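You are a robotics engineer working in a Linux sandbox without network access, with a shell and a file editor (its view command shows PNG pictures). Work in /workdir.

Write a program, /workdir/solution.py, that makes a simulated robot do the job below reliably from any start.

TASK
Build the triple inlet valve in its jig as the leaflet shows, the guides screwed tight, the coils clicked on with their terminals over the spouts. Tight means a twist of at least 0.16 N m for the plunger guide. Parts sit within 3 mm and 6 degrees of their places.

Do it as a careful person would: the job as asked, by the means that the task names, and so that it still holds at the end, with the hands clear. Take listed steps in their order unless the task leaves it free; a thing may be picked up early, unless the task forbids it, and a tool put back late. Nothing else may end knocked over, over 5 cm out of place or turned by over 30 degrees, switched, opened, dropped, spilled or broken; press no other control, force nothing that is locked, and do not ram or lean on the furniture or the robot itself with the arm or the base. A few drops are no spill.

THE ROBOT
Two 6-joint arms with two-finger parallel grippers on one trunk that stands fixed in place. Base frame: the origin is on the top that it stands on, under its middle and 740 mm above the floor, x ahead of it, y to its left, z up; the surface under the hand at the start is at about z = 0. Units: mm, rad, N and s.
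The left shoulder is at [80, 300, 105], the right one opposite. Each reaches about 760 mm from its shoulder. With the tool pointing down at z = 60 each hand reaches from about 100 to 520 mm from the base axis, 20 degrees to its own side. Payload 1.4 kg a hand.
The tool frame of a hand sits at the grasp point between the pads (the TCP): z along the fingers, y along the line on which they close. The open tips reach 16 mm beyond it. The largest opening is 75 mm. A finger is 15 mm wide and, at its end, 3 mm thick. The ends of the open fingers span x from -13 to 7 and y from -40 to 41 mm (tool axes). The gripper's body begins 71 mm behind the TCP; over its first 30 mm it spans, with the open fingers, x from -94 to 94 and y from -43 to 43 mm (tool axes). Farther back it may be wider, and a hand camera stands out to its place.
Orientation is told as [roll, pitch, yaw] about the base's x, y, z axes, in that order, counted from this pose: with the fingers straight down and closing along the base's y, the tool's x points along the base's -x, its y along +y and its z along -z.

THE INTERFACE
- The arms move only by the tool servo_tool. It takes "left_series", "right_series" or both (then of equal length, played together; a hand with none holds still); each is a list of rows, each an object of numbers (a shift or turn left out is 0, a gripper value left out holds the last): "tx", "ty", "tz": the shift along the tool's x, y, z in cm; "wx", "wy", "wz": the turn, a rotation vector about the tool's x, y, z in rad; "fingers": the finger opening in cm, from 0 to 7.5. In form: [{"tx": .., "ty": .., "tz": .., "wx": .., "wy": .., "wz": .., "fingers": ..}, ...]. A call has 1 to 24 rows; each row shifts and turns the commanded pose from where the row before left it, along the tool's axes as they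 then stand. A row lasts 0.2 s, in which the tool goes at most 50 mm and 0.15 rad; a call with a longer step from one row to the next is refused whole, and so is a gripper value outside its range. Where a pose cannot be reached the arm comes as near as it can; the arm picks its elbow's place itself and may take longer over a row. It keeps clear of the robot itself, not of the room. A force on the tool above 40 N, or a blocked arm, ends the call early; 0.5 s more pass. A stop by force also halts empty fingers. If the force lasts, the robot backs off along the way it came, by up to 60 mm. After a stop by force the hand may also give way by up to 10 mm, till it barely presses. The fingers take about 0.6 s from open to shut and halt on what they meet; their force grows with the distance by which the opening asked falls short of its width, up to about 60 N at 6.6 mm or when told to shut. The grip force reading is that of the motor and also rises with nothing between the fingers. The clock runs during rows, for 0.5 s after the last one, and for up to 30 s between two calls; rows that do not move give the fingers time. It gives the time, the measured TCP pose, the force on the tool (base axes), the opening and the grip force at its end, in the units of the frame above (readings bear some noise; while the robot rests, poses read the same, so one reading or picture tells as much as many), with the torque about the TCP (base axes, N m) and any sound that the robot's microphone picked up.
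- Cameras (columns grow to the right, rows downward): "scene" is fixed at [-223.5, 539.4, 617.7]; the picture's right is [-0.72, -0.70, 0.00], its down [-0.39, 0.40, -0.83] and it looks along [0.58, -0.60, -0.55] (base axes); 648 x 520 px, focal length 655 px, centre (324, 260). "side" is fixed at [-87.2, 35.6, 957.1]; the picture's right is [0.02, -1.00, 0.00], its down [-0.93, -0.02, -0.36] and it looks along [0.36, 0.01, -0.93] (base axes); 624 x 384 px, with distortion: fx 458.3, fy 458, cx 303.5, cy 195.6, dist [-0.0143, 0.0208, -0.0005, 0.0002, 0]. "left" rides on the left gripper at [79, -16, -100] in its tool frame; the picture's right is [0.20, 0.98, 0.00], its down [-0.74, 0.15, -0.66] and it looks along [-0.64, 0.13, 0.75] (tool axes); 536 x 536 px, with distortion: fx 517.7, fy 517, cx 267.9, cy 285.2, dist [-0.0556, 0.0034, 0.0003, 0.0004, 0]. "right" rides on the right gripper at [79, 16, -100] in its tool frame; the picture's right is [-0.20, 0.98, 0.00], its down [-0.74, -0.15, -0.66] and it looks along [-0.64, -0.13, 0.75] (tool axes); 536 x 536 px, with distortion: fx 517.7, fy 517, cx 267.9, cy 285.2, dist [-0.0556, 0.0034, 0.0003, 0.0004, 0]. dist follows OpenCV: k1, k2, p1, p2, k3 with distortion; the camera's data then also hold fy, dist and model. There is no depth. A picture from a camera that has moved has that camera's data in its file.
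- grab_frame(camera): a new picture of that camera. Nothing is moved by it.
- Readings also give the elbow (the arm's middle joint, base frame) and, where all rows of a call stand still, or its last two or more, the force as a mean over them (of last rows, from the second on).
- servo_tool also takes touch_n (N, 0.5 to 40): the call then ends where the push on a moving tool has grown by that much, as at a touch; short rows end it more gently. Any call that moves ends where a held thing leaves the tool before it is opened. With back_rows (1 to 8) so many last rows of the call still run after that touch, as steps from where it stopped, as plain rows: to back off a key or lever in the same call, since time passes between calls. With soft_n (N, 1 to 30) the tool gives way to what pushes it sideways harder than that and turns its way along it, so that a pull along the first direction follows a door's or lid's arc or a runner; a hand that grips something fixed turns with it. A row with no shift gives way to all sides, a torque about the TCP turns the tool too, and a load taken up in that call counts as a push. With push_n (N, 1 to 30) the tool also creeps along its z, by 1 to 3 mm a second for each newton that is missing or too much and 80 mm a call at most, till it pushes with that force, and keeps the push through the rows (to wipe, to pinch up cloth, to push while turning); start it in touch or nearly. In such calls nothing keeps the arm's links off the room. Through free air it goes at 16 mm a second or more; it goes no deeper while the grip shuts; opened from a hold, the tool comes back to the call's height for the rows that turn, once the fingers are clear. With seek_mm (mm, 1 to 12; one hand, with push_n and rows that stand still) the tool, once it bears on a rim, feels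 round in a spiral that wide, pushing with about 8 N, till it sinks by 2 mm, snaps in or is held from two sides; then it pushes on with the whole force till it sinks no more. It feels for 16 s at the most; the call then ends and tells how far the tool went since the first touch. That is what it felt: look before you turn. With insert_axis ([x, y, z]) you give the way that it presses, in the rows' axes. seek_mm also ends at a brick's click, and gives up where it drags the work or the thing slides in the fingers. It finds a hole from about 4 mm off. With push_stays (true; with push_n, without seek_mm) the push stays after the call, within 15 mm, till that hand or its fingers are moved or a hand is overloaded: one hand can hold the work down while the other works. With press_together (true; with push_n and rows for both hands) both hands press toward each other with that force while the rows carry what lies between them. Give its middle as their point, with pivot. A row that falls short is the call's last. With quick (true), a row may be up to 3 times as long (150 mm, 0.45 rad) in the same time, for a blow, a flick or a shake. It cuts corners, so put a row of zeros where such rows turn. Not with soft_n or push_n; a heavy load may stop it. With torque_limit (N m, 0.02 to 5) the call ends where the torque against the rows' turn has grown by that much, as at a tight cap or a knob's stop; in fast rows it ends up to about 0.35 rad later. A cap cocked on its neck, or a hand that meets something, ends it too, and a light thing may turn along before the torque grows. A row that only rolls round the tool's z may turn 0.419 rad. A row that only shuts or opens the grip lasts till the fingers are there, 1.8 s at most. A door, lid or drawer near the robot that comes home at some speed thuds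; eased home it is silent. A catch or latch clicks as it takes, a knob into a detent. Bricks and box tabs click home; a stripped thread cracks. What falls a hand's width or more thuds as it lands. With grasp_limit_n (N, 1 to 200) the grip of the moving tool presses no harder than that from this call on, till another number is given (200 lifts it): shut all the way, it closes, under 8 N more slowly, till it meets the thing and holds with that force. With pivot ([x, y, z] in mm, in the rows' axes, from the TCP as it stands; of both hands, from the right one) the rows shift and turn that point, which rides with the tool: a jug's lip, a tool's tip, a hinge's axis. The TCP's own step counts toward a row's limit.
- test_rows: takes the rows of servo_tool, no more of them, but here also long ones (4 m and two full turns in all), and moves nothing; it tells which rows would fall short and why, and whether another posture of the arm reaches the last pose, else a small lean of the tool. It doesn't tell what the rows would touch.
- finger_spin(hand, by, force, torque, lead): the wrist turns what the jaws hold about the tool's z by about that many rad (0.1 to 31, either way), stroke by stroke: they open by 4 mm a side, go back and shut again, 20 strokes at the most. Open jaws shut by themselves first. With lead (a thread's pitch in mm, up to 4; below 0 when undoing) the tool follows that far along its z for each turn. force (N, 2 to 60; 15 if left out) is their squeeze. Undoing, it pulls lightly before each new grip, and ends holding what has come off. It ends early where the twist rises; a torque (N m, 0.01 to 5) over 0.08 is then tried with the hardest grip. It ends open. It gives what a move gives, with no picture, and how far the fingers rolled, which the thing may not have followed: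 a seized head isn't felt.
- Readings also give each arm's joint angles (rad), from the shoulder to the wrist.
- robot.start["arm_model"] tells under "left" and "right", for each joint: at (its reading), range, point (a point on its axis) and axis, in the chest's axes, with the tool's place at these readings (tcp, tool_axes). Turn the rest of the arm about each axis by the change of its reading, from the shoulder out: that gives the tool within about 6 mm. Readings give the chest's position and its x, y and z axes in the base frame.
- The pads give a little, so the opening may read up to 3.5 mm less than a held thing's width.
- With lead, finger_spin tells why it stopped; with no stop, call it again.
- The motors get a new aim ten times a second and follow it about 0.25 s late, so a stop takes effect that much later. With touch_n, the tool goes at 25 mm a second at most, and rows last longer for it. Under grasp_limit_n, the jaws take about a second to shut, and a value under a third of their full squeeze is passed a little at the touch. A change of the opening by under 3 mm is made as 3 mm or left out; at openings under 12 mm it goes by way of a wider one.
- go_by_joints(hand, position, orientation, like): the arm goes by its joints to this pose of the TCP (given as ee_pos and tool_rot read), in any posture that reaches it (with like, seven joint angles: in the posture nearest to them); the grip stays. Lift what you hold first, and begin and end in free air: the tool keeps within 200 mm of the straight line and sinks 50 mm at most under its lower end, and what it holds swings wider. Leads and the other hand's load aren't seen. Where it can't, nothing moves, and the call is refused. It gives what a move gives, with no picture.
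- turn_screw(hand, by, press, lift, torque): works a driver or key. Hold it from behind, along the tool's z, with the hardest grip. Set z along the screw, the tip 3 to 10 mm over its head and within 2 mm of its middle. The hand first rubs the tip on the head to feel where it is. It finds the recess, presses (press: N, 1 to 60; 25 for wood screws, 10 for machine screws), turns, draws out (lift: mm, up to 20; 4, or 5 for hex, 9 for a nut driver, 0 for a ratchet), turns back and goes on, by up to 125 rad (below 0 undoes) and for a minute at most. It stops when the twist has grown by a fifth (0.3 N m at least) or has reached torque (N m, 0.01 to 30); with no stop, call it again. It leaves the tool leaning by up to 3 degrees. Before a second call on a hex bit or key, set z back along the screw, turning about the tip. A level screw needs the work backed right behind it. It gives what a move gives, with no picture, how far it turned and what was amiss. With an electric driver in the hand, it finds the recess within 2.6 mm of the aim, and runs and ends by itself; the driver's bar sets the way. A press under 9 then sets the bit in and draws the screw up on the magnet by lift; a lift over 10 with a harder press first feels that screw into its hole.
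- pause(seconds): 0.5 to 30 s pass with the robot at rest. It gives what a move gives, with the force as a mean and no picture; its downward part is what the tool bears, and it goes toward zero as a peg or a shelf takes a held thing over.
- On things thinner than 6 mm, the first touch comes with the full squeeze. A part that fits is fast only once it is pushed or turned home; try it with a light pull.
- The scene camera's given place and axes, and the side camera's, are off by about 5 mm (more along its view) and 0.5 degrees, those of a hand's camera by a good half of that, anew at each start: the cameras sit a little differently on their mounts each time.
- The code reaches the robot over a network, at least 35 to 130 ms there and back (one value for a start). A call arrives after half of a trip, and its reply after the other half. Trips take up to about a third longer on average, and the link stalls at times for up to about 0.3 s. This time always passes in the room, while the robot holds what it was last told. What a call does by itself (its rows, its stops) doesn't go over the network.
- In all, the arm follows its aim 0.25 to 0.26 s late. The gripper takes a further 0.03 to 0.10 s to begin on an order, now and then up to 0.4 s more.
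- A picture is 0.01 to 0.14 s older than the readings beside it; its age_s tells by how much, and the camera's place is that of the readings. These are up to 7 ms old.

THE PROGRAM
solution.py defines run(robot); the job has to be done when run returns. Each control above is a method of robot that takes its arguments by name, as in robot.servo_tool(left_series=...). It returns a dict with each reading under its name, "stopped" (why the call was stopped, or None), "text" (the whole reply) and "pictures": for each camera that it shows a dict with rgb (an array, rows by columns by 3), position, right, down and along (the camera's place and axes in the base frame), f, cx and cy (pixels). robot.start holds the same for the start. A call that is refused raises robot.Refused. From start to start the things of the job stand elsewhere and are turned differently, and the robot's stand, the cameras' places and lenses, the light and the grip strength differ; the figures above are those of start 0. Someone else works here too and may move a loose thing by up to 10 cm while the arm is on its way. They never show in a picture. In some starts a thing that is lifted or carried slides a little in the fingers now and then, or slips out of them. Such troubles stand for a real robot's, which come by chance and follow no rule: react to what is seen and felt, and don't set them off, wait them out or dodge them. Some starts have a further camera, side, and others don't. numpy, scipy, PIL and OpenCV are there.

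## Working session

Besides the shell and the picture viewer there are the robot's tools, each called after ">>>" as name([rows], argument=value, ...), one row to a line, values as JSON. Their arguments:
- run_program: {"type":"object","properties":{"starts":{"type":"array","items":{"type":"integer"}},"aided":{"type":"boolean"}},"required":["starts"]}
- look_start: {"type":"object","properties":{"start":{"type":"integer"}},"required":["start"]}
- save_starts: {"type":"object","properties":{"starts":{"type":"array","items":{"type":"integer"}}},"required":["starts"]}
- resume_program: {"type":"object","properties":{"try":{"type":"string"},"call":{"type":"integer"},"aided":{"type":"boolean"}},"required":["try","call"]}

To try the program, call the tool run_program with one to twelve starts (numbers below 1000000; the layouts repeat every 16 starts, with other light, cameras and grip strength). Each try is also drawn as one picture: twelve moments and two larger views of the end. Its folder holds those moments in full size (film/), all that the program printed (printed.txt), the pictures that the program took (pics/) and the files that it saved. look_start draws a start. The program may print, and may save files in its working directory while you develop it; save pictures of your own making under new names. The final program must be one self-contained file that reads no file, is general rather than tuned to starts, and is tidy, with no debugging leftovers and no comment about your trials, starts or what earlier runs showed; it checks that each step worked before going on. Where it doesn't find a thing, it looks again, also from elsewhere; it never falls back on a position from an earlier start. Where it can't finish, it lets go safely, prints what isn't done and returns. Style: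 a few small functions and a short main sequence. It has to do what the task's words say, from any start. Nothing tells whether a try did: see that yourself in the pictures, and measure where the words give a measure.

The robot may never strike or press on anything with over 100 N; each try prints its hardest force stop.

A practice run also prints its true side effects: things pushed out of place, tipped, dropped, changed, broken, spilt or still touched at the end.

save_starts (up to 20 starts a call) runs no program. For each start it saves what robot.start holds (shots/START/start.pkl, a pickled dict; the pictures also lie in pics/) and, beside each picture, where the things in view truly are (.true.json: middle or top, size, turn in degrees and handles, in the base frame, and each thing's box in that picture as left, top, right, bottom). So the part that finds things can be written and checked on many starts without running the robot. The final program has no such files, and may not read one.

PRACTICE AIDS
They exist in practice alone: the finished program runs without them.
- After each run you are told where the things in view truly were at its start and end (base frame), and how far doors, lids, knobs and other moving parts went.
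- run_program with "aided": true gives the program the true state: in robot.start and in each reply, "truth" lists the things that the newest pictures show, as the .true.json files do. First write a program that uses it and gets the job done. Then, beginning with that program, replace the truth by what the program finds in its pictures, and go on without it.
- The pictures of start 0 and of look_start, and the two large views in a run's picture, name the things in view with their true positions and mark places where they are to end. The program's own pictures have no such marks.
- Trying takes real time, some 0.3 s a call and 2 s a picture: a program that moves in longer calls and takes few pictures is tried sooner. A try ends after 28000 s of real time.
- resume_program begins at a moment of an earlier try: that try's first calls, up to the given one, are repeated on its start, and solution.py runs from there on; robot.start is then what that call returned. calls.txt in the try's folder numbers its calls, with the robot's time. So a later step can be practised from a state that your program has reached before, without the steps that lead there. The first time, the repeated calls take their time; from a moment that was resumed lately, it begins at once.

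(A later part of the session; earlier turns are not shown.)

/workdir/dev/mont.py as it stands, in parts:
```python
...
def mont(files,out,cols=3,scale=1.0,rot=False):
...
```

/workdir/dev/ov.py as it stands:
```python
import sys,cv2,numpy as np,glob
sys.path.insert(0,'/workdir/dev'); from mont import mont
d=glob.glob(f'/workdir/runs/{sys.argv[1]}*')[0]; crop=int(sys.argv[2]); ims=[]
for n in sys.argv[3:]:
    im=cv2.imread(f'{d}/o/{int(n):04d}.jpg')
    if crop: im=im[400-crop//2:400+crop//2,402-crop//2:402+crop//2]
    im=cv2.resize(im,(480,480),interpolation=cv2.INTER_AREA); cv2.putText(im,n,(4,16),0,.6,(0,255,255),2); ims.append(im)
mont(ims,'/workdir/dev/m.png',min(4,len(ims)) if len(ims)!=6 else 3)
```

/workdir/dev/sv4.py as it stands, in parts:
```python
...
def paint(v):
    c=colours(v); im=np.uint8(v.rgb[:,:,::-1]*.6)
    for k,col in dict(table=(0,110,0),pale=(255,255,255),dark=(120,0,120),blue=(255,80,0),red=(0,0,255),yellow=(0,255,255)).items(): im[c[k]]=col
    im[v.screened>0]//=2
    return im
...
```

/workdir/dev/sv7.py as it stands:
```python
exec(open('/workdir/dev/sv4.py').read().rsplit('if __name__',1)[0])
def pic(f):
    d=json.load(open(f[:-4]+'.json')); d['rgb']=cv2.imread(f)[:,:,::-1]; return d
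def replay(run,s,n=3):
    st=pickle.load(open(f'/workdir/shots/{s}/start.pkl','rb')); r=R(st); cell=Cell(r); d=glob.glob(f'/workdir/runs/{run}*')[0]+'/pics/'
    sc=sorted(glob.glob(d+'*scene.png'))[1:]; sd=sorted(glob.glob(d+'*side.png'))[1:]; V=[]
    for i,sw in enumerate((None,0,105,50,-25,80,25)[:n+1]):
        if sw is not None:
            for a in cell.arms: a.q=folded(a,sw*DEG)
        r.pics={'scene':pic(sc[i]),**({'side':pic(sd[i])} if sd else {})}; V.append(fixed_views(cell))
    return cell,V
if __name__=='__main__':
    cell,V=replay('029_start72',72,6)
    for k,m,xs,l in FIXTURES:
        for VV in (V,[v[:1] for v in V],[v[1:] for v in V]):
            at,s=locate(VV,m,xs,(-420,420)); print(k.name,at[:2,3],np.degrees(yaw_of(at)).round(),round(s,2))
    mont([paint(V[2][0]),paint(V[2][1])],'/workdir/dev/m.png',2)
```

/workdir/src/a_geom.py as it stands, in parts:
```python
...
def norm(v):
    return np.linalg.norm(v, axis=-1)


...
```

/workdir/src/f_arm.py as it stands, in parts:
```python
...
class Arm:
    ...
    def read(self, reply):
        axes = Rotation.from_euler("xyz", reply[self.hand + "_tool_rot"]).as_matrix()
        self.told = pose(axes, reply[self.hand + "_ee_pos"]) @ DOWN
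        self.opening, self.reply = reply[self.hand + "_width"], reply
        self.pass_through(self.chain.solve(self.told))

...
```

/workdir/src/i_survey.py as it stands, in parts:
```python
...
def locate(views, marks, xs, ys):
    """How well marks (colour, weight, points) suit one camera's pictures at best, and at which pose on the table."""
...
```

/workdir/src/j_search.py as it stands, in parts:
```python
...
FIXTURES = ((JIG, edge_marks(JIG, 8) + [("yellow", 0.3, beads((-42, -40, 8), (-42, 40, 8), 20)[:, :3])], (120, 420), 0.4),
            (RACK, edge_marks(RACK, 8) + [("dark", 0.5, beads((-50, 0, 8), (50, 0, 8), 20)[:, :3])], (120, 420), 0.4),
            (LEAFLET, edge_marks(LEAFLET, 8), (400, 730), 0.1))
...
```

```bash
cd /workdir && cat > /tmp/t.py <<'E'
import re,glob,numpy as np
np.set_printoptions(suppress=True,precision=2,linewidth=200)
C={};O={}
for f in glob.glob('/workdir/runs/0[23][17]_*/log.txt'):
    k=None
    for l in open(f):
        m=re.search(r'(close_on|reach_for) \w+ ([a-z ]+)@',l)
        if m:k=m[2]
        m=re.search(r'fingers ([\d.]+) -> ([-\d.]+) \S+ crept \[(.*)\]',l)
        if m and m[1]=='0': C.setdefault(k,[]).append([float(x) for x in m[3].split()]+[float(m[2])])
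        elif m: O.setdefault(round(float(m[1])),[]).append(float(m[2])-float(m[1]))
for k,v in C.items():
    v=np.array(v); print(k,len(v),'z',np.percentile(v[:,2],[0,2,10,50,90,98,100]),'xy',np.percentile(np.hypot(v[:,0],v[:,1]),[50,90,100]),'open',np.percentile(v[:,3],[0,5,50,100]))
for k,v in sorted(O.items()): print(k,len(v),np.percentile(v,[0,2,50,100]),end=' | ')
E
python3 /tmp/t.py; echo; awk '/^\[ 67[2-9]|^\[ 68|^\[ 69[0-3]/' runs/031_start88/log.txt | cut -c1-140 | grep -v 'see jig\|see rack\|see leaf' | head -32;  grep 'see plunger ' runs/031_start64/log.txt | grep -v 'plunger g' | cut -c1-100 | head -20
```

```text
valve body 19 z [-0.4  -0.33 -0.17  0.03  0.12  0.18  0.19] xy [0.1  0.37 0.73] open [30.  30.  30.4 30.6]
diaphragm 57 z [-2.43 -0.56  0.    0.2   0.82  1.36  2.42] xy [0.21 0.64 1.39] open [4.6 6.7 7.3 8.6]
plunger 57 z [-0.72 -0.42 -0.2   0.09  0.38  0.6   0.9 ] xy [0.23 0.63 0.91] open [0.  0.  5.3 5.5]
plunger guide 349 z [-1.81 -0.71 -0.31  0.01  0.33  1.13  2.73] xy [0.24 0.86 1.94] open [18.7 18.9 19.9 36.7]
coil 56 z [-3.35 -0.47 -0.2   0.08  0.3   0.57  1.14] xy [0.2  0.6  1.41] open [28.5 28.5 28.6 28.9]
15 57 [-0.2 -0.2  0.2  0.4] | 21 118 [-4.5  -0.57  0.1   0.6 ] | 24 1 [0.1 0.1 0.1 0.1] | 27 68 [-1.6  -0.9   0.25  0.6 ] | 30 331 [-1.2 -0.6  0.3  1.2] | 36 98 [-1.2  -0.91 -0.1   1.8 ] | 37 2 [-0.04 -0.02  0.46  0.96] | 38 75 [-0.4 -0.4 -0.1  0.6] | 39 2 [-0.1  -0.09  0.05  0.2 ] | 44 82 [-0.5  -0.44 -0.1   0.2 ] | 46 67 [-0.6 -0.4  0.3  0.6] | 52 67 [-1.1  -0.57  0.    0.6 ] | 53 8 [0. 0. 0. 0.] | 55 1 [0. 0. 0. 0.] | 75 145 [-58.   -0.5  -0.1   0.1] | 
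[ 674  1462s]        see plunger g ok s=0.50  (0.5 -0.0 -1.1 -0.0 -0.1 0.0)
[ 675  1463s]        glide [ 444. -140.   61.] err (0.9 0.7 1.9 0.3 -0.0 -0.0) F [2.8, -0.3, 0.5]
[ 676  1464s]        see plunger g ok s=0.51  (-0.7 1.3 -1.1 0.0 -0.1 0.4)
[ 677  1466s]        glide [ 444. -139.   28.] err (1.9 -0.4 2.3 0.1 -0.2 -0.2) F [0.9, -0.5, 1.1]
[ 677  1466s]     close_on right plunger guide@[ 454. -149.   20.]
[ 678  1467s]        see plunger g ok s=0.47  (1.4 -0.3 -0.8 0.0 -0.0 0.0)
[ 684  1471s]        settle (1.5 0.4 2.2 0.1 -0.2 -0.2) -> (0.9 -0.2 0.3 0.1 -0.1 -0.2) 6
[ 685  1473s]        fingers 0 -> 36.5 20.5 crept [0.06 0.02 0.08]
[ 686  1475s]       glide [ 445. -139.   76.] err (0.7 0.6 -3.7 -0.1 0.3 -0.0) F [-0.6, 0.3, -1.3]
[ 687  1476s]       see plunger g* NO s=0.32 WIDE (-1.3 0.9 -3.9 0.1 1.9 -1.5)
[ 687  1476s]     !! TROUBLE in pick : the plunger guide is no longer as it was gripped
[ 687  1476s]    !! TROUBLE in fetch : the plunger guide is no longer as it was gripped
[ 687  1476s]   !! TROUBLE in stand_up : the plunger guide is no longer as it was gripped
[ 687  1476s]  !! TROUBLE in take : the plunger guide is no longer as it was gripped
[ 687  1476s] free_hands
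[ 688  1477s]    fingers 75 -> 75.1 0.1 crept [-1.13 -0.13 -1.03]
[ 688  1477s]  put_away right
[ 689  1479s]   set_down right
[ 691  1484s]      see plunger g* NO s=0.33 WIDE (-1.2 0.8 -4.3 -0.0 2.0 -2.3)
[ 692  1486s]      glide [ 317. -367.   36.] err (-13.9 6.0 4.1 1.3 2.5 -0.2) F [-1.2, 1.2, 4.1]
[ 693  1488s]      glide [ 317. -367.   28.] err (-14.0 6.7 10.7 1.3 2.6 -0.0) F [-1.4, 1.1, 9.4]
[ 693  1488s]    let_go right 47.203759584
[  50   111s]      see plunger NO s=0.13 WIDE (4.5 -0.3 0.1 0.1 0.2 -0.0)
[  50   112s]      see plunger ok s=0.55  (-1.5 0.2 0.2 0.8 -0.7 0.0)
[  50   112s]      see plunger ok s=0.51  (-0.6 -0.1 -0.3 0.6 -0.5 0.0)
[  80   211s]      see plunger NO s=0.35  (-0.2 0.1 0.4 -0.0 -0.0 0.1)
[  82   215s]      see plunger NO s=0.37  (0.4 0.6 -2.0 0.0 0.0 -0.2)
[  96   241s]      see plunger NO s=0.28 WIDE (3.7 -2.6 0.3 0.4 0.3 0.0)
[ 114   271s]      see plunger NO s=0.12 WIDE (-2.8 0.5 -0.3 0.0 -0.4 -0.0)
[ 145   374s]      see plunger NO s=0.03 WIDE (-0.8 -1.2 0.0 0.1 -0.1 -0.0)
[ 294   628s]      see plunger NO s=0.21 WIDE (7.9 2.1 0.2 0.0 0.5 0.0)
[ 298   635s]      see plunger NO s=0.43  (0.1 -0.1 -0.5 -0.0 0.0 -0.0)
[ 300   641s]      see plunger NO s=0.31  (0.0 -0.0 -0.1 0.0 0.0 0.3)
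[ 302   645s]      see plunger NO s=0.32  (-0.1 0.0 0.2 -0.0 -0.0 0.1)
[ 314   660s]      see plunger NO s=0.23 WIDE (4.2 -8.8 0.4 1.1 0.4 0.0)
[ 337   696s]      see plunger NO s=0.01 WIDE (0.0 -0.6 0.1 0.1 0.0 -0.0)
[ 491   943s]      see plunger NO s=0.31  (-0.1 0.0 0.2 0.0 -0.0 0.1)
```

```bash
cd /workdir && python3 dev/ov.py 031_start64 0 50 80 82 298; cp dev/m.png dev/m2.png; python3 dev/ov.py 031_start88 600 674 678 687 691;  python3 -c "
import cv2,numpy as np
cv2.imwrite('dev/m.png',np.vstack([cv2.imread('dev/m2.png'),cv2.imread('dev/m.png')]))"; awk '/^\[ 69[3-9]|^\[ 70/' runs/031_start88/log.txt | cut -c1-140 | grep -v 'see jig\|see rack\|see leaf' | head -14; grep -B3 -A3 '^\[  50\|^\[  80' runs/031_start64/log.txt | cut -c1-110 | head -24
```

```text
[ 693  1488s]      glide [ 317. -367.   28.] err (-14.0 6.7 10.7 1.3 2.6 -0.0) F [-1.4, 1.1, 9.4]
[ 693  1488s]    let_go right 47.203759584
[ 694  1489s]       fingers 46 -> 46.1 0.0 crept [-0.4   1.3   1.25]
[ 695  1491s]       glide [ 302. -359.   87.] err (-1.7 1.2 -2.4 0.2 0.2 0.1) F [-0.2, -0.1, -1.2]
[ 697  1493s]    fingers 75 -> 75.1 0.1 crept [0.27 0.63 0.01]
[ 697  1493s] find_parts
[ 697  1493s] take
[ 697  1493s]  stand_up plunger guide@[ 329. -374.   20.]
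[ 697  1494s]   fetch plunger guide@[ 329. -374.   20.]
[ 697  1495s]    pick right plunger guide@[ 329. -374.   20.]
[ 697  1495s]     reach_for right plunger guide@[ 329. -374.   20.]
[ 698  1497s]        fingers 52.0 -> 51.9 0.0 crept [ 0.79  1.38 -0.06]
[ 700  1499s]        see plunger g ok s=0.47  (-13.9 7.1 -1.3 0.0 -0.0 -5.1)
[ 701  1500s]        glide [ 308. -355.   61.] err (0.9 1.5 -0.2 0.0 -0.5 0.3) F [1.9, -2.0, 1.1]
[  48   108s]      see plunger g ok s=0.66  (-0.1 0.1 -0.6 0.0 -0.1 -0.0)
[  48   108s]    identify plunger guide [345.  30.   0.] True 1.3s ['0.66@1:-45', '0.32@1:-59', '0.29@1:-27', 
[  48   108s]   search_at
[  50   111s]      see jig NO s=0.56  (-2.7 -0.2 0.1 0.0 0.3 0.1)
[  50   111s]      see rack NO s=0.26  (-1.7 -0.5 -0.7 0.0 0.3 0.1)
[  50   111s]      see leaflet out of view
[  50   111s]      see plunger NO s=0.13 WIDE (4.5 -0.3 0.1 0.1 0.2 -0.0)
[  50   112s]      see plunger ok s=0.55  (-1.5 0.2 0.2 0.8 -0.7 0.0)
[  50   112s]      see plunger ok s=0.51  (-0.6 -0.1 -0.3 0.6 -0.5 0.0)
[  50   112s]   search_at
[  52   115s]      see jig out of view
[  52   116s]      see rack ok s=0.55  (0.6 -0.4 0.2 0.1 -0.1 0.0)
[  52   116s]      see leaflet out of view
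--
[  77   202s]      see rack out of view
[  77   202s]      see leaflet out of view
[  77   202s]   search_at
[  80   209s]      see jig NO s=0.57  (0.2 0.5 0.1 0.0 0.0 -0.0)
[  80   210s]      see rack ok s=0.65  (0.5 0.7 0.2 0.1 -0.1 0.1)
[  80   210s]      see leaflet out of view
[  80   211s]      see plunger NO s=0.35  (-0.2 0.1 0.4 -0.0 -0.0 0.1)
[  80   211s]    identify plunger [ 315. -213.    0.] False 1.4s ['0.35@0:24', '0.30@0:38', '0.30@0:-156', '0.
[  80   211s]   search_at
[  82   215s]      see jig ok s=0.71  (-0.1 1.5 0.2 0.1 0.0 -0.0)
```

View /workdir/dev/m.png

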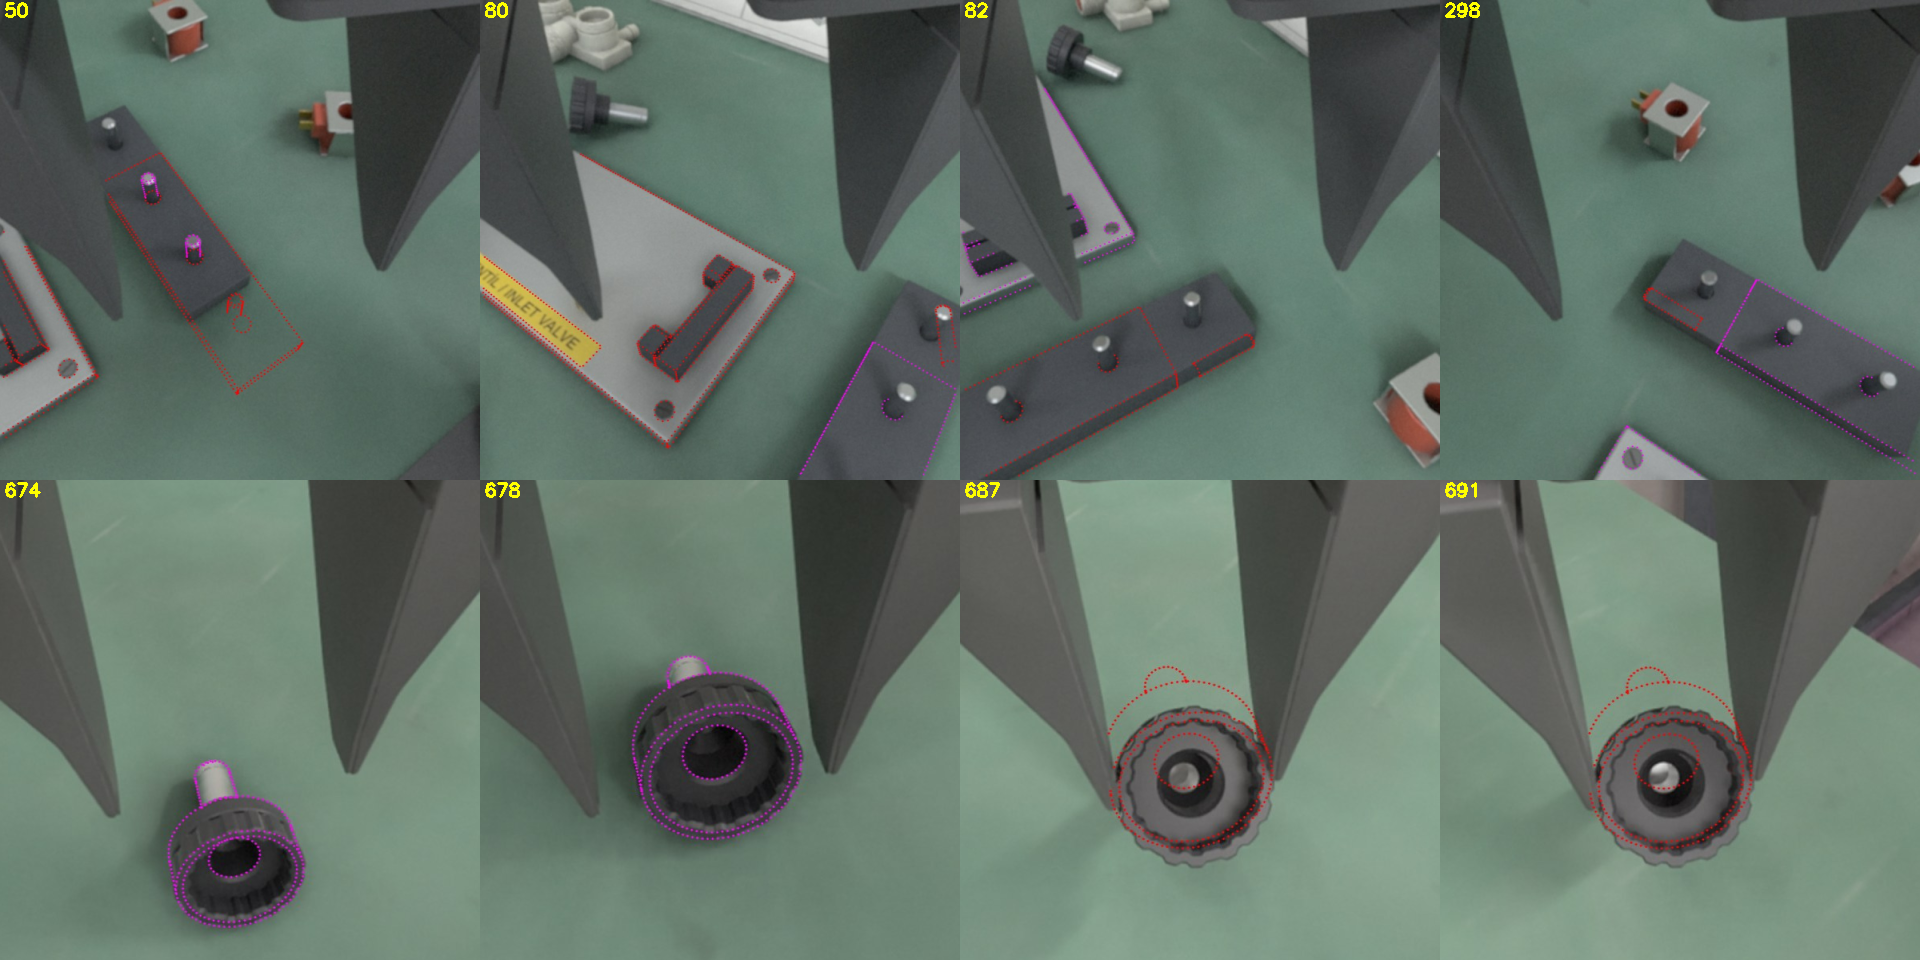

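```bash
cd /workdir && grep 'see rack\|see jig' runs/031_start64/log.txt | head -20 | cut -c1-100; for d in runs/031_*; do echo $d $(grep 'see rack' $d/log.txt | head -10 | sed 's/.*see rack //; s/out of view/-/; s/ s=//; s/ *(.*//' | tr '\n' ' '); done; cat > /tmp/t.py <<'E'
exec(open('/workdir/dev/sv7.py').read().rsplit('if __name__',1)[0])
cell,V=replay('031_start64',64,3)
for k,m,xs,l in FIXTURES:
    print(k.name,[f"{s:.2f} {at[:2,3].round()}" for s,at in (locate(c,m,xs,(-420,420)) for c in zip(*V))])
mont([paint(v) for v in V[1]+V[2]],'/workdir/dev/m.png',2)
E
```

```text
[  22    53s]     see jig ok s=0.88  (0.1 9.6 0.8 1.2 2.6 -2.5)
[  22    53s]     see rack ok s=0.88  (-36.6 -10.7 -0.1 -0.0 0.0 -1.4)
[  25    60s]     see jig ok s=0.91  (-4.7 1.6 -1.8 -0.4 0.3 -0.1)
[  25    60s]     see rack out of view
[  27    65s]     see jig ok s=0.79  (-0.9 -1.2 1.8 0.1 0.2 -0.1)
[  27    65s]     see rack out of view
[  31    72s]     see jig ok s=0.88  (-0.0 1.4 -0.6 0.1 -0.4 0.1)
[  31    72s]     see rack ok s=0.67  (1.0 -1.4 0.2 -0.1 0.0 0.0)
[  33    76s]     see jig ok s=0.87  (-0.9 0.2 -0.5 -0.2 -0.1 -0.0)
[  33    76s]     see rack ok s=0.66  (0.0 -0.3 -0.1 -0.0 -0.0 -0.0)
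[  36    83s]     see jig ok s=0.73  (-17.4 5.7 1.2 1.4 1.0 2.0)
[  36    83s]     see rack out of view
[  38    88s]     see jig ok s=0.85  (-2.1 4.6 2.0 -0.4 0.6 -0.3)
[  38    88s]     see rack out of view
[  41    93s]     see jig ok s=0.80  (3.9 1.1 0.9 0.7 -1.1 0.1)
[  41    93s]     see rack ok s=0.72  (-0.2 -0.1 -0.2 -0.0 0.0 -0.0)
[  43    96s]     see jig ok s=0.71  (-0.4 0.4 -0.3 -0.1 0.1 0.1)
[  43    96s]     see rack NO s=0.53  (0.1 0.0 0.2 -0.1 -0.0 -0.0)
[  46   102s]     see jig ok s=0.71  (0.2 -0.6 -0.2 -0.1 0.0 0.1)
[  46   102s]     see rack out of view
runs/031_start57 - ok0.87 - ok0.88 ok0.85 ok0.90 - ok0.93 - -
runs/031_start59 NO0.51 - - ok0.87 ok0.86 - - ok0.92 ok0.94 -
runs/031_start60 - ok0.90 - ok0.90 ok0.88 - - ok0.90 - -
runs/031_start61 ok0.85 - ok0.85 ok0.80 ok0.81 - ok0.84 - ok0.83 -
runs/031_start62 - ok0.93 - ok0.89 - - - - - -
runs/031_start63 ok0.81 - - ok0.83 ok0.80 - ok0.79 ok0.89 - -
runs/031_start64 ok0.88 - - ok0.67 ok0.66 - - ok0.72 NO0.53 -
runs/031_start66 ok0.75 ok0.79 - - ok0.87 - ok0.86 ok0.91 - -
runs/031_start67 ok0.89 ok0.92 - ok0.83 ok0.82 - - ok0.82 - ok0.83
runs/031_start68 - ok0.82 ok0.82 ok0.89 - - ok0.90 - ok0.80 -
runs/031_start74 - - - ok0.85 ok0.88 - - ok0.97 - ok0.86
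runs/031_start88 - - ok0.84 - - - - - ok0.90 -
```

>>> save_starts(starts=[64])

```text
shots/64: start.pkl, pics/000_scene.true.json, pics/000_right.true.json, pics/000_left.true.json, pics/000_side.true.json
```

```bash
cd /workdir && cat > /tmp/t.py <<'E'
import re,glob,numpy as np
N={};S={}
for f in sorted(glob.glob('/workdir/runs/02[57]_*/log.txt')+glob.glob('/workdir/runs/031*/log.txt')):
    ctx='';k=0
    for l in open(f):
        m=re.search(r'\] +(pick|insert|set_down|confirm|close_on|reach_for|search_at) ?',l)
        if m: ctx=m[1];k=0
        m=re.search(r'\[ *(\d+).*see ([a-z ]+?)(\*?) (ok|NO) s=([\d.]+) (WIDE)? *\((.*)\)',l)
        if not m: continue
        S.setdefault((m[2],m[3],ctx),[]).append(float(m[5]))
        if m[3]:
            k+=1; v=np.array(m[7].split(),float); N[m[2]]=N.get(m[2],0)+1
            if m[6] or m[4]=='NO' or (ctx!='close_on' and (np.linalg.norm(v[:3])>1.6 or abs(v[3:5]).max()>2.5)): print(f.split('/')[3][:11],m[1],ctx,k,m[2],m[4],m[5],m[6] or '',m[7])
print(N)
for k,v in sorted(S.items()):
    if k[0] in('plunger','diaphragm','coil','plunger g') and len(v)>20 and k[2]!='search_at': print(k,len(v),np.percentile(v,[0,2,10,50,90]).round(2))
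E
python3 /tmp/t.py
```

```text
025_start32 164 reach_for 1 diaphragm ok 0.58  -0.3 -0.3 2.4 -0.1 -0.5 -0.3
025_start32 167 insert 1 diaphragm ok 0.59  -1.1 -0.3 1.8 0.0 -0.1 -0.1
025_start32 169 insert 2 diaphragm ok 0.57  -1.2 -0.3 2.0 -0.1 0.1 -0.2
025_start32 176 insert 3 diaphragm ok 0.57  -1.1 -0.2 1.8 -0.0 0.1 -0.2
025_start32 178 insert 4 diaphragm ok 0.56  -1.3 -0.3 2.3 0.0 -0.0 -0.0
025_start32 181 insert 5 diaphragm ok 0.56  -1.0 -0.2 1.7 -0.0 -0.1 -0.1
025_start32 285 reach_for 1 plunger g ok 0.45  1.6 -0.0 -0.5 -0.1 -0.2 0.3
025_start40 123 reach_for 1 diaphragm ok 0.60  -1.2 2.2 4.1 -0.6 -0.1 -0.8
025_start40 126 insert 1 diaphragm ok 0.54  -1.3 2.4 4.3 0.2 0.2 -0.2
025_start40 128 insert 2 diaphragm ok 0.55  -1.2 2.3 4.0 0.2 0.0 -0.3
025_start40 132 insert 3 diaphragm ok 0.58  -0.8 1.6 2.7 0.0 0.0 -0.2
025_start40 135 insert 4 diaphragm ok 0.57  -1.4 2.3 4.3 -0.2 -0.1 -0.1
025_start42 82 reach_for 1 valve bod ok 0.65  0.7 1.0 -1.9 0.3 -0.6 3.9
025_start42 106 reach_for 1 diaphragm ok 0.48  -1.2 -1.4 3.2 0.4 -0.2 0.2
025_start42 109 insert 1 diaphragm ok 0.50  -1.4 -1.6 2.5 -0.0 0.1 0.5
025_start42 111 insert 2 diaphragm ok 0.45  -1.5 -1.7 2.6 -0.1 0.0 0.4
025_start42 115 insert 3 diaphragm ok 0.42  -2.3 -2.7 3.9 -0.1 0.1 0.4
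025_start42 131 reach_for 1 diaphragm ok 0.62  -1.5 0.3 2.9 0.1 0.2 0.0
025_start42 134 insert 1 diaphragm ok 0.61  -1.5 0.4 3.5 -0.1 -0.2 -0.0
025_start42 136 insert 2 diaphragm ok 0.60  -1.4 0.4 3.2 -0.0 -0.1 -0.0
025_start42 139 insert 3 diaphragm ok 0.62  -1.3 0.4 3.0 -0.0 -0.1 0.1
025_start42 142 insert 4 diaphragm ok 0.56  0.8 -0.6 -1.4 -0.2 -0.2 0.2
025_start42 171 insert 4 diaphragm ok 0.56  -0.6 -1.1 2.0 0.2 -0.1 0.1
027_start33 125 reach_for 1 diaphragm ok 0.61  -2.6 0.8 3.4 0.3 0.7 -0.1
027_start33 128 insert 1 diaphragm ok 0.60  -1.9 0.7 3.0 -0.0 0.2 -0.2
027_start33 130 insert 2 diaphragm ok 0.57  -2.0 0.7 3.2 0.2 0.1 0.1
027_start33 135 insert 3 diaphragm ok 0.58  -1.9 0.7 3.3 0.0 -0.1 0.1
027_start33 138 insert 4 diaphragm ok 0.51  -1.5 0.6 2.4 0.2 0.1 0.1
027_start33 166 reach_for 1 diaphragm ok 0.58  -0.7 1.6 3.4 -0.7 0.3 0.5
027_start33 169 insert 1 diaphragm ok 0.59  -0.6 2.7 4.7 -0.4 0.1 0.2
027_start33 171 insert 2 diaphragm ok 0.57  -0.6 2.9 4.7 -0.2 0.1 0.2
027_start33 175 insert 3 diaphragm ok 0.57  -0.4 2.3 3.8 -0.1 0.1 0.2
027_start33 179 insert 4 diaphragm ok 0.57  -0.4 2.3 4.1 -0.2 -0.0 0.1
027_start33 194 reach_for 1 diaphragm ok 0.58  -1.2 1.4 2.4 -0.1 0.1 -0.6
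027_start33 197 insert 1 diaphragm ok 0.59  -1.9 2.0 4.5 0.2 0.2 -0.3
027_start33 199 insert 2 diaphragm ok 0.57  -1.9 2.1 4.5 -0.0 -0.0 -0.1
027_start33 204 insert 3 diaphragm ok 0.55  -1.5 1.7 3.4 0.2 0.1 -0.1
027_start33 206 insert 4 diaphragm ok 0.56  -1.4 1.6 3.2 0.2 0.1 -0.1
027_start33 209 insert 5 diaphragm ok 0.56  -1.3 1.5 2.9 0.2 0.1 0.0
027_start34 110 reach_for 1 diaphragm ok 0.52  -1.8 -0.1 2.4 -0.3 -0.1 -1.4
027_start34 113 insert 1 diaphragm ok 0.56  -2.0 0.2 2.3 -0.1 -0.3 -0.6
027_start34 115 insert 2 diaphragm ok 0.53  -3.0 0.2 3.2 -0.1 -0.2 -0.5
027_start34 117 insert 3 diaphragm ok 0.52  -3.1 0.1 3.4 -0.0 -0.0 -0.5
027_start34 120 insert 4 diaphragm ok 0.46  -3.4 0.1 4.1 -0.1 -0.5 -0.3
027_start34 135 reach_for 1 diaphragm ok 0.57  -1.2 -0.1 2.3 -0.7 -0.6 -0.2
027_start34 138 insert 1 diaphragm ok 0.60  -1.0 0.0 1.4 0.1 0.1 -0.2
027_start34 140 insert 2 diaphragm ok 0.61  -0.9 0.0 1.4 0.1 -0.1 -0.2
027_start34 148 insert 3 diaphragm ok 0.60  -1.2 0.0 2.0 0.1 -0.1 -0.2
027_start34 182 insert 4 diaphragm ok 0.60  -0.4 0.7 1.4 -0.2 -0.0 0.0
027_start34 241 insert 4 plunger ok 0.57 WIDE 0.4 2.0 0.1 3.2 -1.1 -0.8
027_start34 243 insert 5 plunger ok 0.72 WIDE -0.3 -1.9 0.0 -2.9 1.0 0.5
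027_start35 121 reach_for 1 diaphragm ok 0.72  -0.3 -0.4 2.3 0.0 0.1 0.5
027_start35 124 insert 1 diaphragm ok 0.66  -0.5 0.4 2.6 -0.2 -0.0 -0.1
027_start35 126 insert 2 diaphragm ok 0.61  -0.5 0.5 2.9 -0.0 -0.1 0.0
027_start35 129 insert 3 diaphragm ok 0.61  -0.5 0.5 2.5 0.1 -0.1 0.0
027_start35 132 insert 4 diaphragm ok 0.56  -0.6 0.6 3.2 -0.1 -0.0 -0.1
027_start35 178 reach_for 1 diaphragm ok 0.64  0.3 -1.6 4.2 -0.1 0.0 0.5
027_start35 181 insert 1 diaphragm ok 0.60  0.4 -1.2 1.8 -0.1 0.2 0.5
027_start35 183 insert 2 diaphragm ok 0.59  0.4 -1.1 1.7 -0.2 0.1 0.1
027_start35 188 insert 4 diaphragm ok 0.60  0.2 -0.8 1.4 -0.0 0.1 0.1
027_start35 196 insert 6 diaphragm ok 0.61  0.3 -1.3 2.1 0.1 0.1 0.0
027_start36 111 reach_for 1 diaphragm ok 0.55  -0.6 -1.1 1.7 -0.3 0.1 0.4
027_start36 128 insert 6 diaphragm ok 0.56  -0.9 -1.7 3.0 0.0 -0.0 0.5
027_start36 145 reach_for 1 diaphragm ok 0.59  -1.1 -1.1 1.6 -0.1 0.6 -0.1
027_start36 295 reach_for 1 plunger g ok 0.53  1.4 -0.1 -1.7 -0.0 -0.8 -0.1
027_start36 427 reach_for 1 plunger g ok 0.50  1.2 -0.3 -1.9 -0.1 -0.5 -0.0
027_start36 430 set_down 1 plunger g ok 0.50  0.9 -0.1 -1.4 -0.0 -0.2 -0.3
027_start36 589 insert 1 plunger g ok 0.55  0.0 -0.9 -1.4 -1.0 -0.3 -0.0
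027_start36 602 insert 4 plunger g ok 0.56 WIDE -0.1 0.2 0.6 -2.7 0.2 0.3
027_start37 118 reach_for 1 diaphragm ok 0.66  -0.9 -0.5 1.4 -0.2 0.2 -0.5
027_start37 128 insert 4 diaphragm ok 0.58  -1.8 -0.8 2.1 0.2 -0.1 -0.1
027_start37 144 reach_for 1 diaphragm ok 0.69  -0.9 -0.0 1.4 -0.1 -0.2 -0.2
027_start37 149 insert 2 diaphragm ok 0.62  -1.5 0.0 2.3 0.1 0.2 -0.3
027_start37 158 insert 3 diaphragm ok 0.65  -2.4 0.1 4.1 -0.1 -0.3 -0.1
027_start37 161 insert 4 diaphragm ok 0.65  -1.3 0.1 1.9 0.1 0.1 -0.3
027_start37 165 insert 5 diaphragm ok 0.58  -2.7 0.1 4.2 0.0 -0.1 -0.0
027_start37 191 reach_for 1 diaphragm ok 0.61  -0.9 1.6 3.1 0.2 0.1 -0.6
027_start37 194 insert 1 diaphragm ok 0.62  -0.8 1.5 2.5 0.3 0.1 -0.5
027_start37 196 insert 2 diaphragm ok 0.64  -0.6 1.3 2.0 0.4 0.1 -0.3
027_start37 198 insert 3 diaphragm ok 0.62  -0.6 1.2 1.8 0.3 0.1 -0.1
027_start37 202 insert 4 diaphragm ok 0.62  -0.9 1.8 3.0 0.1 -0.1 0.1
027_start38 138 insert 2 diaphragm ok 0.52  -1.2 -0.3 1.3 0.0 0.1 -0.6
027_start38 143 insert 3 diaphragm ok 0.48  -1.6 -0.4 1.7 0.0 0.0 -0.5
027_start38 146 insert 4 diaphragm ok 0.47  -1.3 -0.3 1.6 0.1 0.0 -0.3
027_start38 162 reach_for 1 diaphragm ok 0.58  -1.6 -1.1 2.6 -0.3 -0.1 -1.2
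027_start38 165 insert 1 diaphragm ok 0.61  -1.9 -1.1 3.6 0.1 -0.4 -0.8
027_start38 167 insert 2 diaphragm ok 0.53  -2.3 -1.3 4.1 0.1 -0.2 -0.5
027_start38 170 insert 3 diaphragm ok 0.44  -2.3 -1.3 4.0 -0.0 -0.1 -0.4
027_start38 586 reach_for 1 plunger g ok 0.57  1.5 -0.1 1.1 -0.3 -0.0 -0.2
027_start39 86 reach_for 1 valve bod ok 0.61  0.5 -0.2 -1.6 0.1 -0.7 3.1
027_start39 114 insert 1 diaphragm ok 0.60  1.5 -0.8 -1.6 0.1 0.4 -0.0
027_start39 116 insert 2 diaphragm ok 0.57  2.1 -0.8 -1.8 -0.0 0.1 0.0
027_start39 125 insert 3 diaphragm ok 0.57  1.8 -0.7 -1.7 0.0 0.1 0.1
027_start39 127 insert 4 diaphragm ok 0.57  2.7 -0.9 -2.3 0.0 -0.0 -0.1
027_start39 130 insert 5 diaphragm ok 0.56  2.5 -0.9 -2.2 -0.0 -0.1 -0.0
027_start39 132 insert 6 diaphragm ok 0.60  2.1 -0.7 -2.0 0.1 0.1 -0.0
027_start39 134 insert 7 diaphragm ok 0.61  1.8 -0.6 -1.7 0.1 0.0 0.0
027_start39 136 insert 8 diaphragm ok 0.58  2.5 -0.9 -2.1 -0.0 -0.1 0.0
027_start39 141 insert 9 diaphragm ok 0.59  2.3 -0.8 -2.0 0.1 0.1 0.0
027_start39 180 insert 5 diaphragm ok 0.51  -0.8 -0.1 1.6 0.1 -0.1 -0.2
027_start39 196 reach_for 1 diaphragm ok 0.62  -1.9 -0.2 2.5 -0.1 -0.2 -0.9
027_start39 199 insert 1 diaphragm ok 0.61  -1.9 0.1 2.3 0.1 -0.1 -0.6
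027_start39 201 insert 2 diaphragm ok 0.56  -2.1 0.1 2.5 0.1 -0.1 -0.6
027_start39 203 insert 3 diaphragm ok 0.58  -2.5 0.1 3.2 0.0 -0.2 -0.3
027_start39 206 insert 4 diaphragm ok 0.59  -2.6 0.1 3.1 0.0 -0.3 -0.3
027_start39 278 reach_for 1 plunger ok 0.72  1.0 0.3 -1.6 0.4 -0.5 -0.1
027_start39 281 insert 1 plunger ok 0.65  1.1 0.2 -1.2 0.1 -0.3 0.0
027_start39 339 reach_for 1 plunger g ok 0.62 WIDE -0.9 0.0 -9.0 -0.1 0.5 -0.2
027_start39 719 reach_for 1 coil ok 0.65 WIDE -0.1 -0.2 -9.9 -0.8 -1.0 -0.4
027_start56 119 reach_for 1 diaphragm ok 0.62  -1.3 2.4 4.6 0.4 0.3 -0.3
027_start56 122 insert 1 diaphragm ok 0.54  -0.9 1.8 2.8 -0.2 0.0 -0.3
027_start56 124 insert 2 diaphragm ok 0.54  -1.0 1.9 3.2 -0.1 0.0 -0.3
027_start56 127 insert 3 diaphragm ok 0.56  -1.0 1.9 3.3 -0.0 0.0 -0.2
027_start56 131 insert 4 diaphragm ok 0.53  -1.1 2.0 3.6 -0.1 -0.0 -0.1
027_start56 145 reach_for 1 diaphragm ok 0.65  -1.0 1.2 2.0 0.4 0.4 -0.2
027_start56 152 insert 3 diaphragm ok 0.66  -0.6 0.7 1.5 -0.1 0.0 -0.1
031_start57 153 insert 1 diaphragm ok 0.64  -2.4 0.9 3.0 0.1 -0.1 -0.3
031_start57 155 insert 2 diaphragm ok 0.57  -2.1 0.9 2.5 0.2 0.1 -0.2
031_start57 158 insert 3 diaphragm ok 0.60  -2.2 0.9 2.6 0.1 0.1 -0.1
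031_start57 162 insert 4 diaphragm ok 0.58  -2.5 1.0 3.0 -0.0 -0.1 -0.1
031_start59 176 insert 3 diaphragm ok 0.62  -0.6 -0.7 1.5 -0.0 -0.0 -0.2
031_start59 196 insert 1 diaphragm ok 0.64  -0.9 -0.3 1.4 0.0 -0.1 0.2
031_start59 198 insert 2 diaphragm ok 0.65  -1.6 -0.5 2.5 0.1 -0.0 0.0
031_start59 204 insert 3 diaphragm ok 0.63  -1.3 -0.4 2.0 -0.0 0.1 -0.0
031_start59 212 insert 4 diaphragm ok 0.64  -1.2 -0.4 1.8 0.0 -0.0 0.2
031_start59 215 insert 5 diaphragm ok 0.61  -1.2 -0.4 1.9 0.0 -0.2 0.0
031_start59 351 set_down 1 plunger g ok 0.58  -1.5 0.2 -0.6 0.1 -0.1 0.1
031_start60 123 insert 3 diaphragm ok 0.62  -0.9 -0.9 1.8 -0.0 0.1 0.2
031_start60 127 insert 4 diaphragm ok 0.59  -1.1 -1.2 2.3 -0.1 0.1 0.1
031_start60 148 insert 1 diaphragm ok 0.58  -1.8 0.3 2.8 -0.0 -0.1 0.1
031_start60 150 insert 2 diaphragm ok 0.61  -1.7 0.3 2.5 -0.1 0.1 0.1
031_start60 155 insert 3 diaphragm ok 0.60  -1.8 0.3 2.8 0.0 0.1 0.0
031_start60 159 insert 4 diaphragm ok 0.59  -1.9 0.3 2.9 -0.0 0.1 0.1
031_start60 179 insert 1 diaphragm ok 0.60  -2.5 0.9 2.9 0.1 0.1 -0.5
031_start60 181 insert 2 diaphragm ok 0.60  -2.4 0.9 2.8 -0.0 -0.1 -0.5
031_start60 190 insert 3 diaphragm ok 0.56  -2.2 0.8 2.6 0.1 0.0 -0.3
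031_start60 196 insert 4 diaphragm ok 0.56  -2.4 0.9 2.8 0.0 0.0 -0.3
031_start60 200 insert 5 diaphragm ok 0.52  -2.1 0.8 2.4 -0.0 -0.2 -0.2
031_start61 115 insert 1 diaphragm ok 0.53  0.7 -2.1 3.1 0.4 0.3 0.5
031_start61 117 insert 2 diaphragm ok 0.52  0.9 -2.8 4.5 0.2 0.1 0.2
031_start61 121 insert 3 diaphragm ok 0.51  0.6 -1.8 2.9 0.1 0.0 0.1
031_start61 123 insert 4 diaphragm ok 0.52  0.6 -2.0 3.3 0.1 0.1 0.2
031_start61 125 insert 5 diaphragm ok 0.51  0.5 -1.6 2.7 0.1 0.0 0.1
031_start61 128 insert 6 diaphragm ok 0.52 WIDE 0.7 -2.0 2.5 -1.2 -0.4 -0.1
031_start61 181 insert 1 diaphragm ok 0.54  -1.6 -1.7 3.8 0.0 -0.1 0.2
031_start61 183 insert 2 diaphragm ok 0.54  -1.8 -2.0 4.3 -0.1 -0.0 -0.0
031_start61 185 insert 3 diaphragm ok 0.59  -1.6 -1.8 4.1 0.0 -0.1 0.0
031_start61 188 insert 4 diaphragm ok 0.57  -1.6 -1.7 3.6 -0.0 -0.0 0.0
031_start61 192 insert 5 diaphragm ok 0.48  -1.7 -1.9 4.0 0.1 -0.1 0.1
031_start62 117 insert 2 diaphragm ok 0.58  -1.3 -2.1 4.2 0.4 -0.2 -0.1
031_start62 140 insert 1 diaphragm ok 0.60  -0.4 -1.0 1.4 -0.5 0.2 -0.4
031_start62 142 insert 2 diaphragm ok 0.56  -0.4 -0.9 1.3 -0.3 0.1 -0.3
031_start62 164 insert 1 diaphragm ok 0.63  -0.9 -0.4 1.5 0.0 0.0 -0.4
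031_start62 166 insert 2 diaphragm ok 0.65  -0.8 -0.4 1.5 0.0 0.0 -0.2
031_start62 169 insert 3 diaphragm ok 0.57  -1.3 -0.7 2.3 -0.1 0.2 -0.2
031_start62 334 insert 4 plunger g ok 0.57 WIDE -0.2 -0.9 0.1 -2.8 0.2 0.5
031_start63 118 insert 1 diaphragm ok 0.54 WIDE -1.6 -1.4 -0.2 0.5 -0.2 -1.5
031_start63 120 insert 2 diaphragm ok 0.53  -2.1 -1.7 3.3 0.6 -0.5 -0.7
031_start63 122 insert 3 diaphragm ok 0.51  -2.6 -2.3 4.1 0.3 -0.3 -0.2
031_start63 127 insert 4 diaphragm ok 0.52  -2.2 -1.9 4.1 0.3 -0.3 -0.3
031_start63 153 insert 1 diaphragm ok 0.58  -5.6 -2.0 5.7 -0.4 0.7 -0.5
031_start63 155 insert 2 diaphragm ok 0.53  -2.4 -0.9 2.0 -0.1 0.2 0.1
031_start63 164 insert 3 diaphragm ok 0.56  -1.5 -0.6 1.5 0.1 -0.1 0.1
031_start63 187 insert 1 diaphragm ok 0.54  -1.2 2.5 4.1 -0.5 -0.2 -0.0
031_start63 189 insert 2 diaphragm ok 0.54  -1.2 2.5 4.2 -0.2 -0.1 0.0
031_start63 197 insert 3 diaphragm ok 0.56  -1.1 2.3 4.2 -0.3 -0.2 -0.2
031_start63 200 insert 4 diaphragm ok 0.51  -1.4 2.9 5.2 -0.3 -0.2 0.0
031_start66 170 insert 2 diaphragm ok 0.63  -2.1 0.1 3.5 0.0 0.2 -0.1
031_start66 179 insert 3 diaphragm ok 0.62  -1.0 0.1 1.5 0.0 0.3 -0.2
031_start66 182 insert 4 diaphragm ok 0.61  -0.9 0.1 1.5 -0.0 -0.0 0.1
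031_start66 213 insert 5 diaphragm ok 0.61  0.6 -1.1 -1.8 -0.0 -0.0 0.0
031_start66 368 insert 7 plunger g ok 0.62 WIDE -0.1 1.2 -0.4 3.0 0.4 -0.5
031_start66 571 insert 12 plunger g ok 0.65 WIDE 0.0 1.8 -0.1 4.6 -0.1 0.5
031_start67 144 insert 4 diaphragm ok 0.55  0.8 -0.7 1.5 -0.1 -0.1 0.3
031_start67 164 insert 2 diaphragm ok 0.62  -0.8 -0.0 1.9 -0.1 -0.2 0.1
031_start67 173 insert 4 diaphragm ok 0.67  -0.6 -0.0 1.5 -0.1 -0.2 0.0
031_start67 194 insert 1 diaphragm ok 0.61  0.9 -3.1 5.2 0.0 -0.1 -0.2
031_start67 196 insert 2 diaphragm ok 0.56  0.4 -1.3 1.8 0.0 0.1 -0.1
031_start67 198 insert 3 diaphragm ok 0.53  0.4 -1.3 2.1 0.1 0.2 -0.0
031_start67 201 insert 4 diaphragm ok 0.56  0.5 -1.7 2.9 0.1 -0.1 0.2
031_start67 251 insert 3 plunger ok 0.66 WIDE -3.3 0.4 -0.2 0.2 6.7 -0.0
031_start67 254 insert 4 plunger ok 0.60 WIDE -3.2 0.7 -0.1 1.1 6.2 -0.3
031_start67 256 insert 5 plunger ok 0.45 WIDE 0.7 0.2 0.8 0.5 -2.1 -0.2
031_start68 122 insert 1 diaphragm ok 0.59  -1.1 -2.3 3.5 0.5 -0.0 0.3
031_start68 124 insert 2 diaphragm ok 0.54  -1.2 -2.4 4.1 0.2 0.0 0.2
031_start68 128 insert 3 diaphragm ok 0.58  -1.3 -2.5 4.7 0.3 -0.1 0.2
031_start68 133 insert 4 diaphragm ok 0.58  -1.3 -2.6 4.9 0.2 -0.1 0.0
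031_start68 136 insert 5 diaphragm ok 0.51  -1.3 -2.5 4.6 0.1 -0.0 0.1
031_start68 261 insert 1 diaphragm ok 0.58  -0.2 -1.0 1.6 0.1 -0.1 -0.1
031_start68 276 insert 5 diaphragm ok 0.57  -0.3 -1.3 2.0 -0.1 -0.1 -0.1
031_start74 133 insert 1 diaphragm ok 0.62  -1.0 0.1 3.5 0.1 -0.1 0.2
031_start74 135 insert 2 diaphragm ok 0.64  -0.9 0.1 3.3 0.1 -0.0 0.2
031_start74 144 insert 3 diaphragm ok 0.60  -1.0 0.1 3.6 -0.0 -0.0 0.1
031_start74 147 insert 4 diaphragm ok 0.54  -0.7 0.1 2.8 0.0 -0.1 0.0
031_start74 170 insert 2 diaphragm ok 0.61  -0.5 -1.0 1.7 -0.1 0.1 -0.1
031_start74 178 insert 4 diaphragm ok 0.64  -0.5 -1.0 1.8 0.2 -0.1 0.1
031_start88 121 insert 1 diaphragm ok 0.56  -0.4 1.0 1.2 -0.3 -0.0 -0.4
031_start88 123 insert 2 diaphragm ok 0.57  -0.4 0.9 1.5 -0.2 -0.1 -0.3
031_start88 125 insert 3 diaphragm ok 0.60  -0.4 0.9 1.5 -0.2 -0.1 -0.2
031_start88 128 insert 4 diaphragm ok 0.59  -0.5 1.2 2.1 -0.1 -0.1 -0.1
031_start88 146 insert 1 diaphragm ok 0.56  -0.3 -0.8 1.6 0.4 -0.1 -0.5
031_start88 148 insert 2 diaphragm ok 0.58  -0.4 -1.0 1.9 0.2 -0.0 -0.2
031_start88 152 insert 3 diaphragm ok 0.58  -0.4 -1.3 2.3 0.1 -0.0 -0.3
031_start88 155 insert 4 diaphragm ok 0.59  -0.4 -0.9 1.8 0.1 -0.0 -0.0
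031_start88 193 insert 1 diaphragm ok 0.66  -0.4 0.3 3.7 -0.2 0.2 0.1
031_start88 195 insert 2 diaphragm ok 0.70  -0.4 0.3 3.3 0.0 0.1 0.1
031_start88 202 insert 3 diaphragm ok 0.67  -0.4 0.3 3.3 -0.0 0.0 -0.0
031_start88 205 insert 4 diaphragm ok 0.70  -0.4 0.3 3.5 -0.0 -0.0 -0.0
031_start88 207 insert 5 diaphragm ok 0.68  -0.6 0.3 3.3 0.1 0.2 -0.0
031_start88 209 insert 6 diaphragm ok 0.66  -0.6 0.4 3.9 -0.0 0.1 0.1
031_start88 211 insert 7 diaphragm ok 0.67  -0.5 0.4 4.0 0.0 -0.1 -0.1
031_start88 214 insert 8 diaphragm ok 0.70  -0.6 0.3 4.3 -0.0 0.1 -0.1
031_start88 272 close_on 1 plunger ok 0.60 WIDE -0.5 0.9 0.4 2.3 1.2 -0.0
031_start88 687 close_on 1 plunger g NO 0.32 WIDE -1.3 0.9 -3.9 0.1 1.9 -1.5
031_start88 691 set_down 1 plunger g NO 0.33 WIDE -1.2 0.8 -4.3 -0.0 2.0 -2.3
{'valve bod': 120, 'diaphragm': 346, 'plunger': 315, 'plunger g': 474, 'coil': 292}
('coil', '', 'close_on') 35 [0.55 0.57 0.59 0.66 0.74]
('coil', '', 'confirm') 47 [0.56 0.62 0.63 0.68 0.72]
('coil', '', 'reach_for') 160 [0.01 0.58 0.63 0.69 0.76]
('coil', '*', 'close_on') 35 [0.54 0.59 0.63 0.66 0.72]
('coil', '*', 'insert') 221 [0.57 0.59 0.62 0.66 0.72]
('coil', '*', 'reach_for') 24 [0.58 0.59 0.61 0.64 0.74]
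('diaphragm', '', 'close_on') 34 [0.6  0.61 0.64 0.68 0.72]
('diaphragm', '', 'confirm') 127 [0.13 0.26 0.63 0.71 0.77]
('diaphragm', '', 'insert') 469 [0.12 0.59 0.66 0.71 0.76]
('diaphragm', '', 'reach_for') 161 [0.06 0.59 0.63 0.68 0.73]
('diaphragm', '*', 'close_on') 34 [0.54 0.55 0.57 0.62 0.68]
('diaphragm', '*', 'insert') 282 [0.42 0.48 0.53 0.59 0.66]
('diaphragm', '*', 'reach_for') 30 [0.47 0.48 0.55 0.61 0.67]
('plunger', '', 'close_on') 36 [0.16 0.2  0.4  0.58 0.72]
('plunger', '', 'confirm') 62 [0.08 0.27 0.58 0.71 0.77]
('plunger', '', 'insert') 63 [0.07 0.31 0.39 0.62 0.74]
('plunger', '', 'reach_for') 157 [0.1  0.3  0.49 0.61 0.68]
('plunger', '*', 'close_on') 30 [0.47 0.48 0.54 0.62 0.69]
('plunger', '*', 'insert') 258 [0.45 0.52 0.59 0.68 0.75]
('plunger', '*', 'reach_for') 27 [0.51 0.53 0.57 0.63 0.72]
('plunger g', '', 'close_on') 201 [0.44 0.47 0.56 0.62 0.65]
('plunger g', '', 'confirm') 153 [0.46 0.51 0.54 0.6  0.67]
('plunger g', '', 'insert') 221 [0.42 0.44 0.48 0.55 0.63]
('plunger g', '', 'reach_for') 558 [0.04 0.47 0.51 0.59 0.64]
('plunger g', '*', 'close_on') 66 [0.32 0.47 0.52 0.61 0.66]
('plunger g', '*', 'insert') 269 [0.47 0.51 0.54 0.61 0.65]
('plunger g', '*', 'reach_for') 63 [0.44 0.45 0.52 0.59 0.65]
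('plunger g', '*', 'set_down') 76 [0.33 0.45 0.5  0.56 0.62]
```

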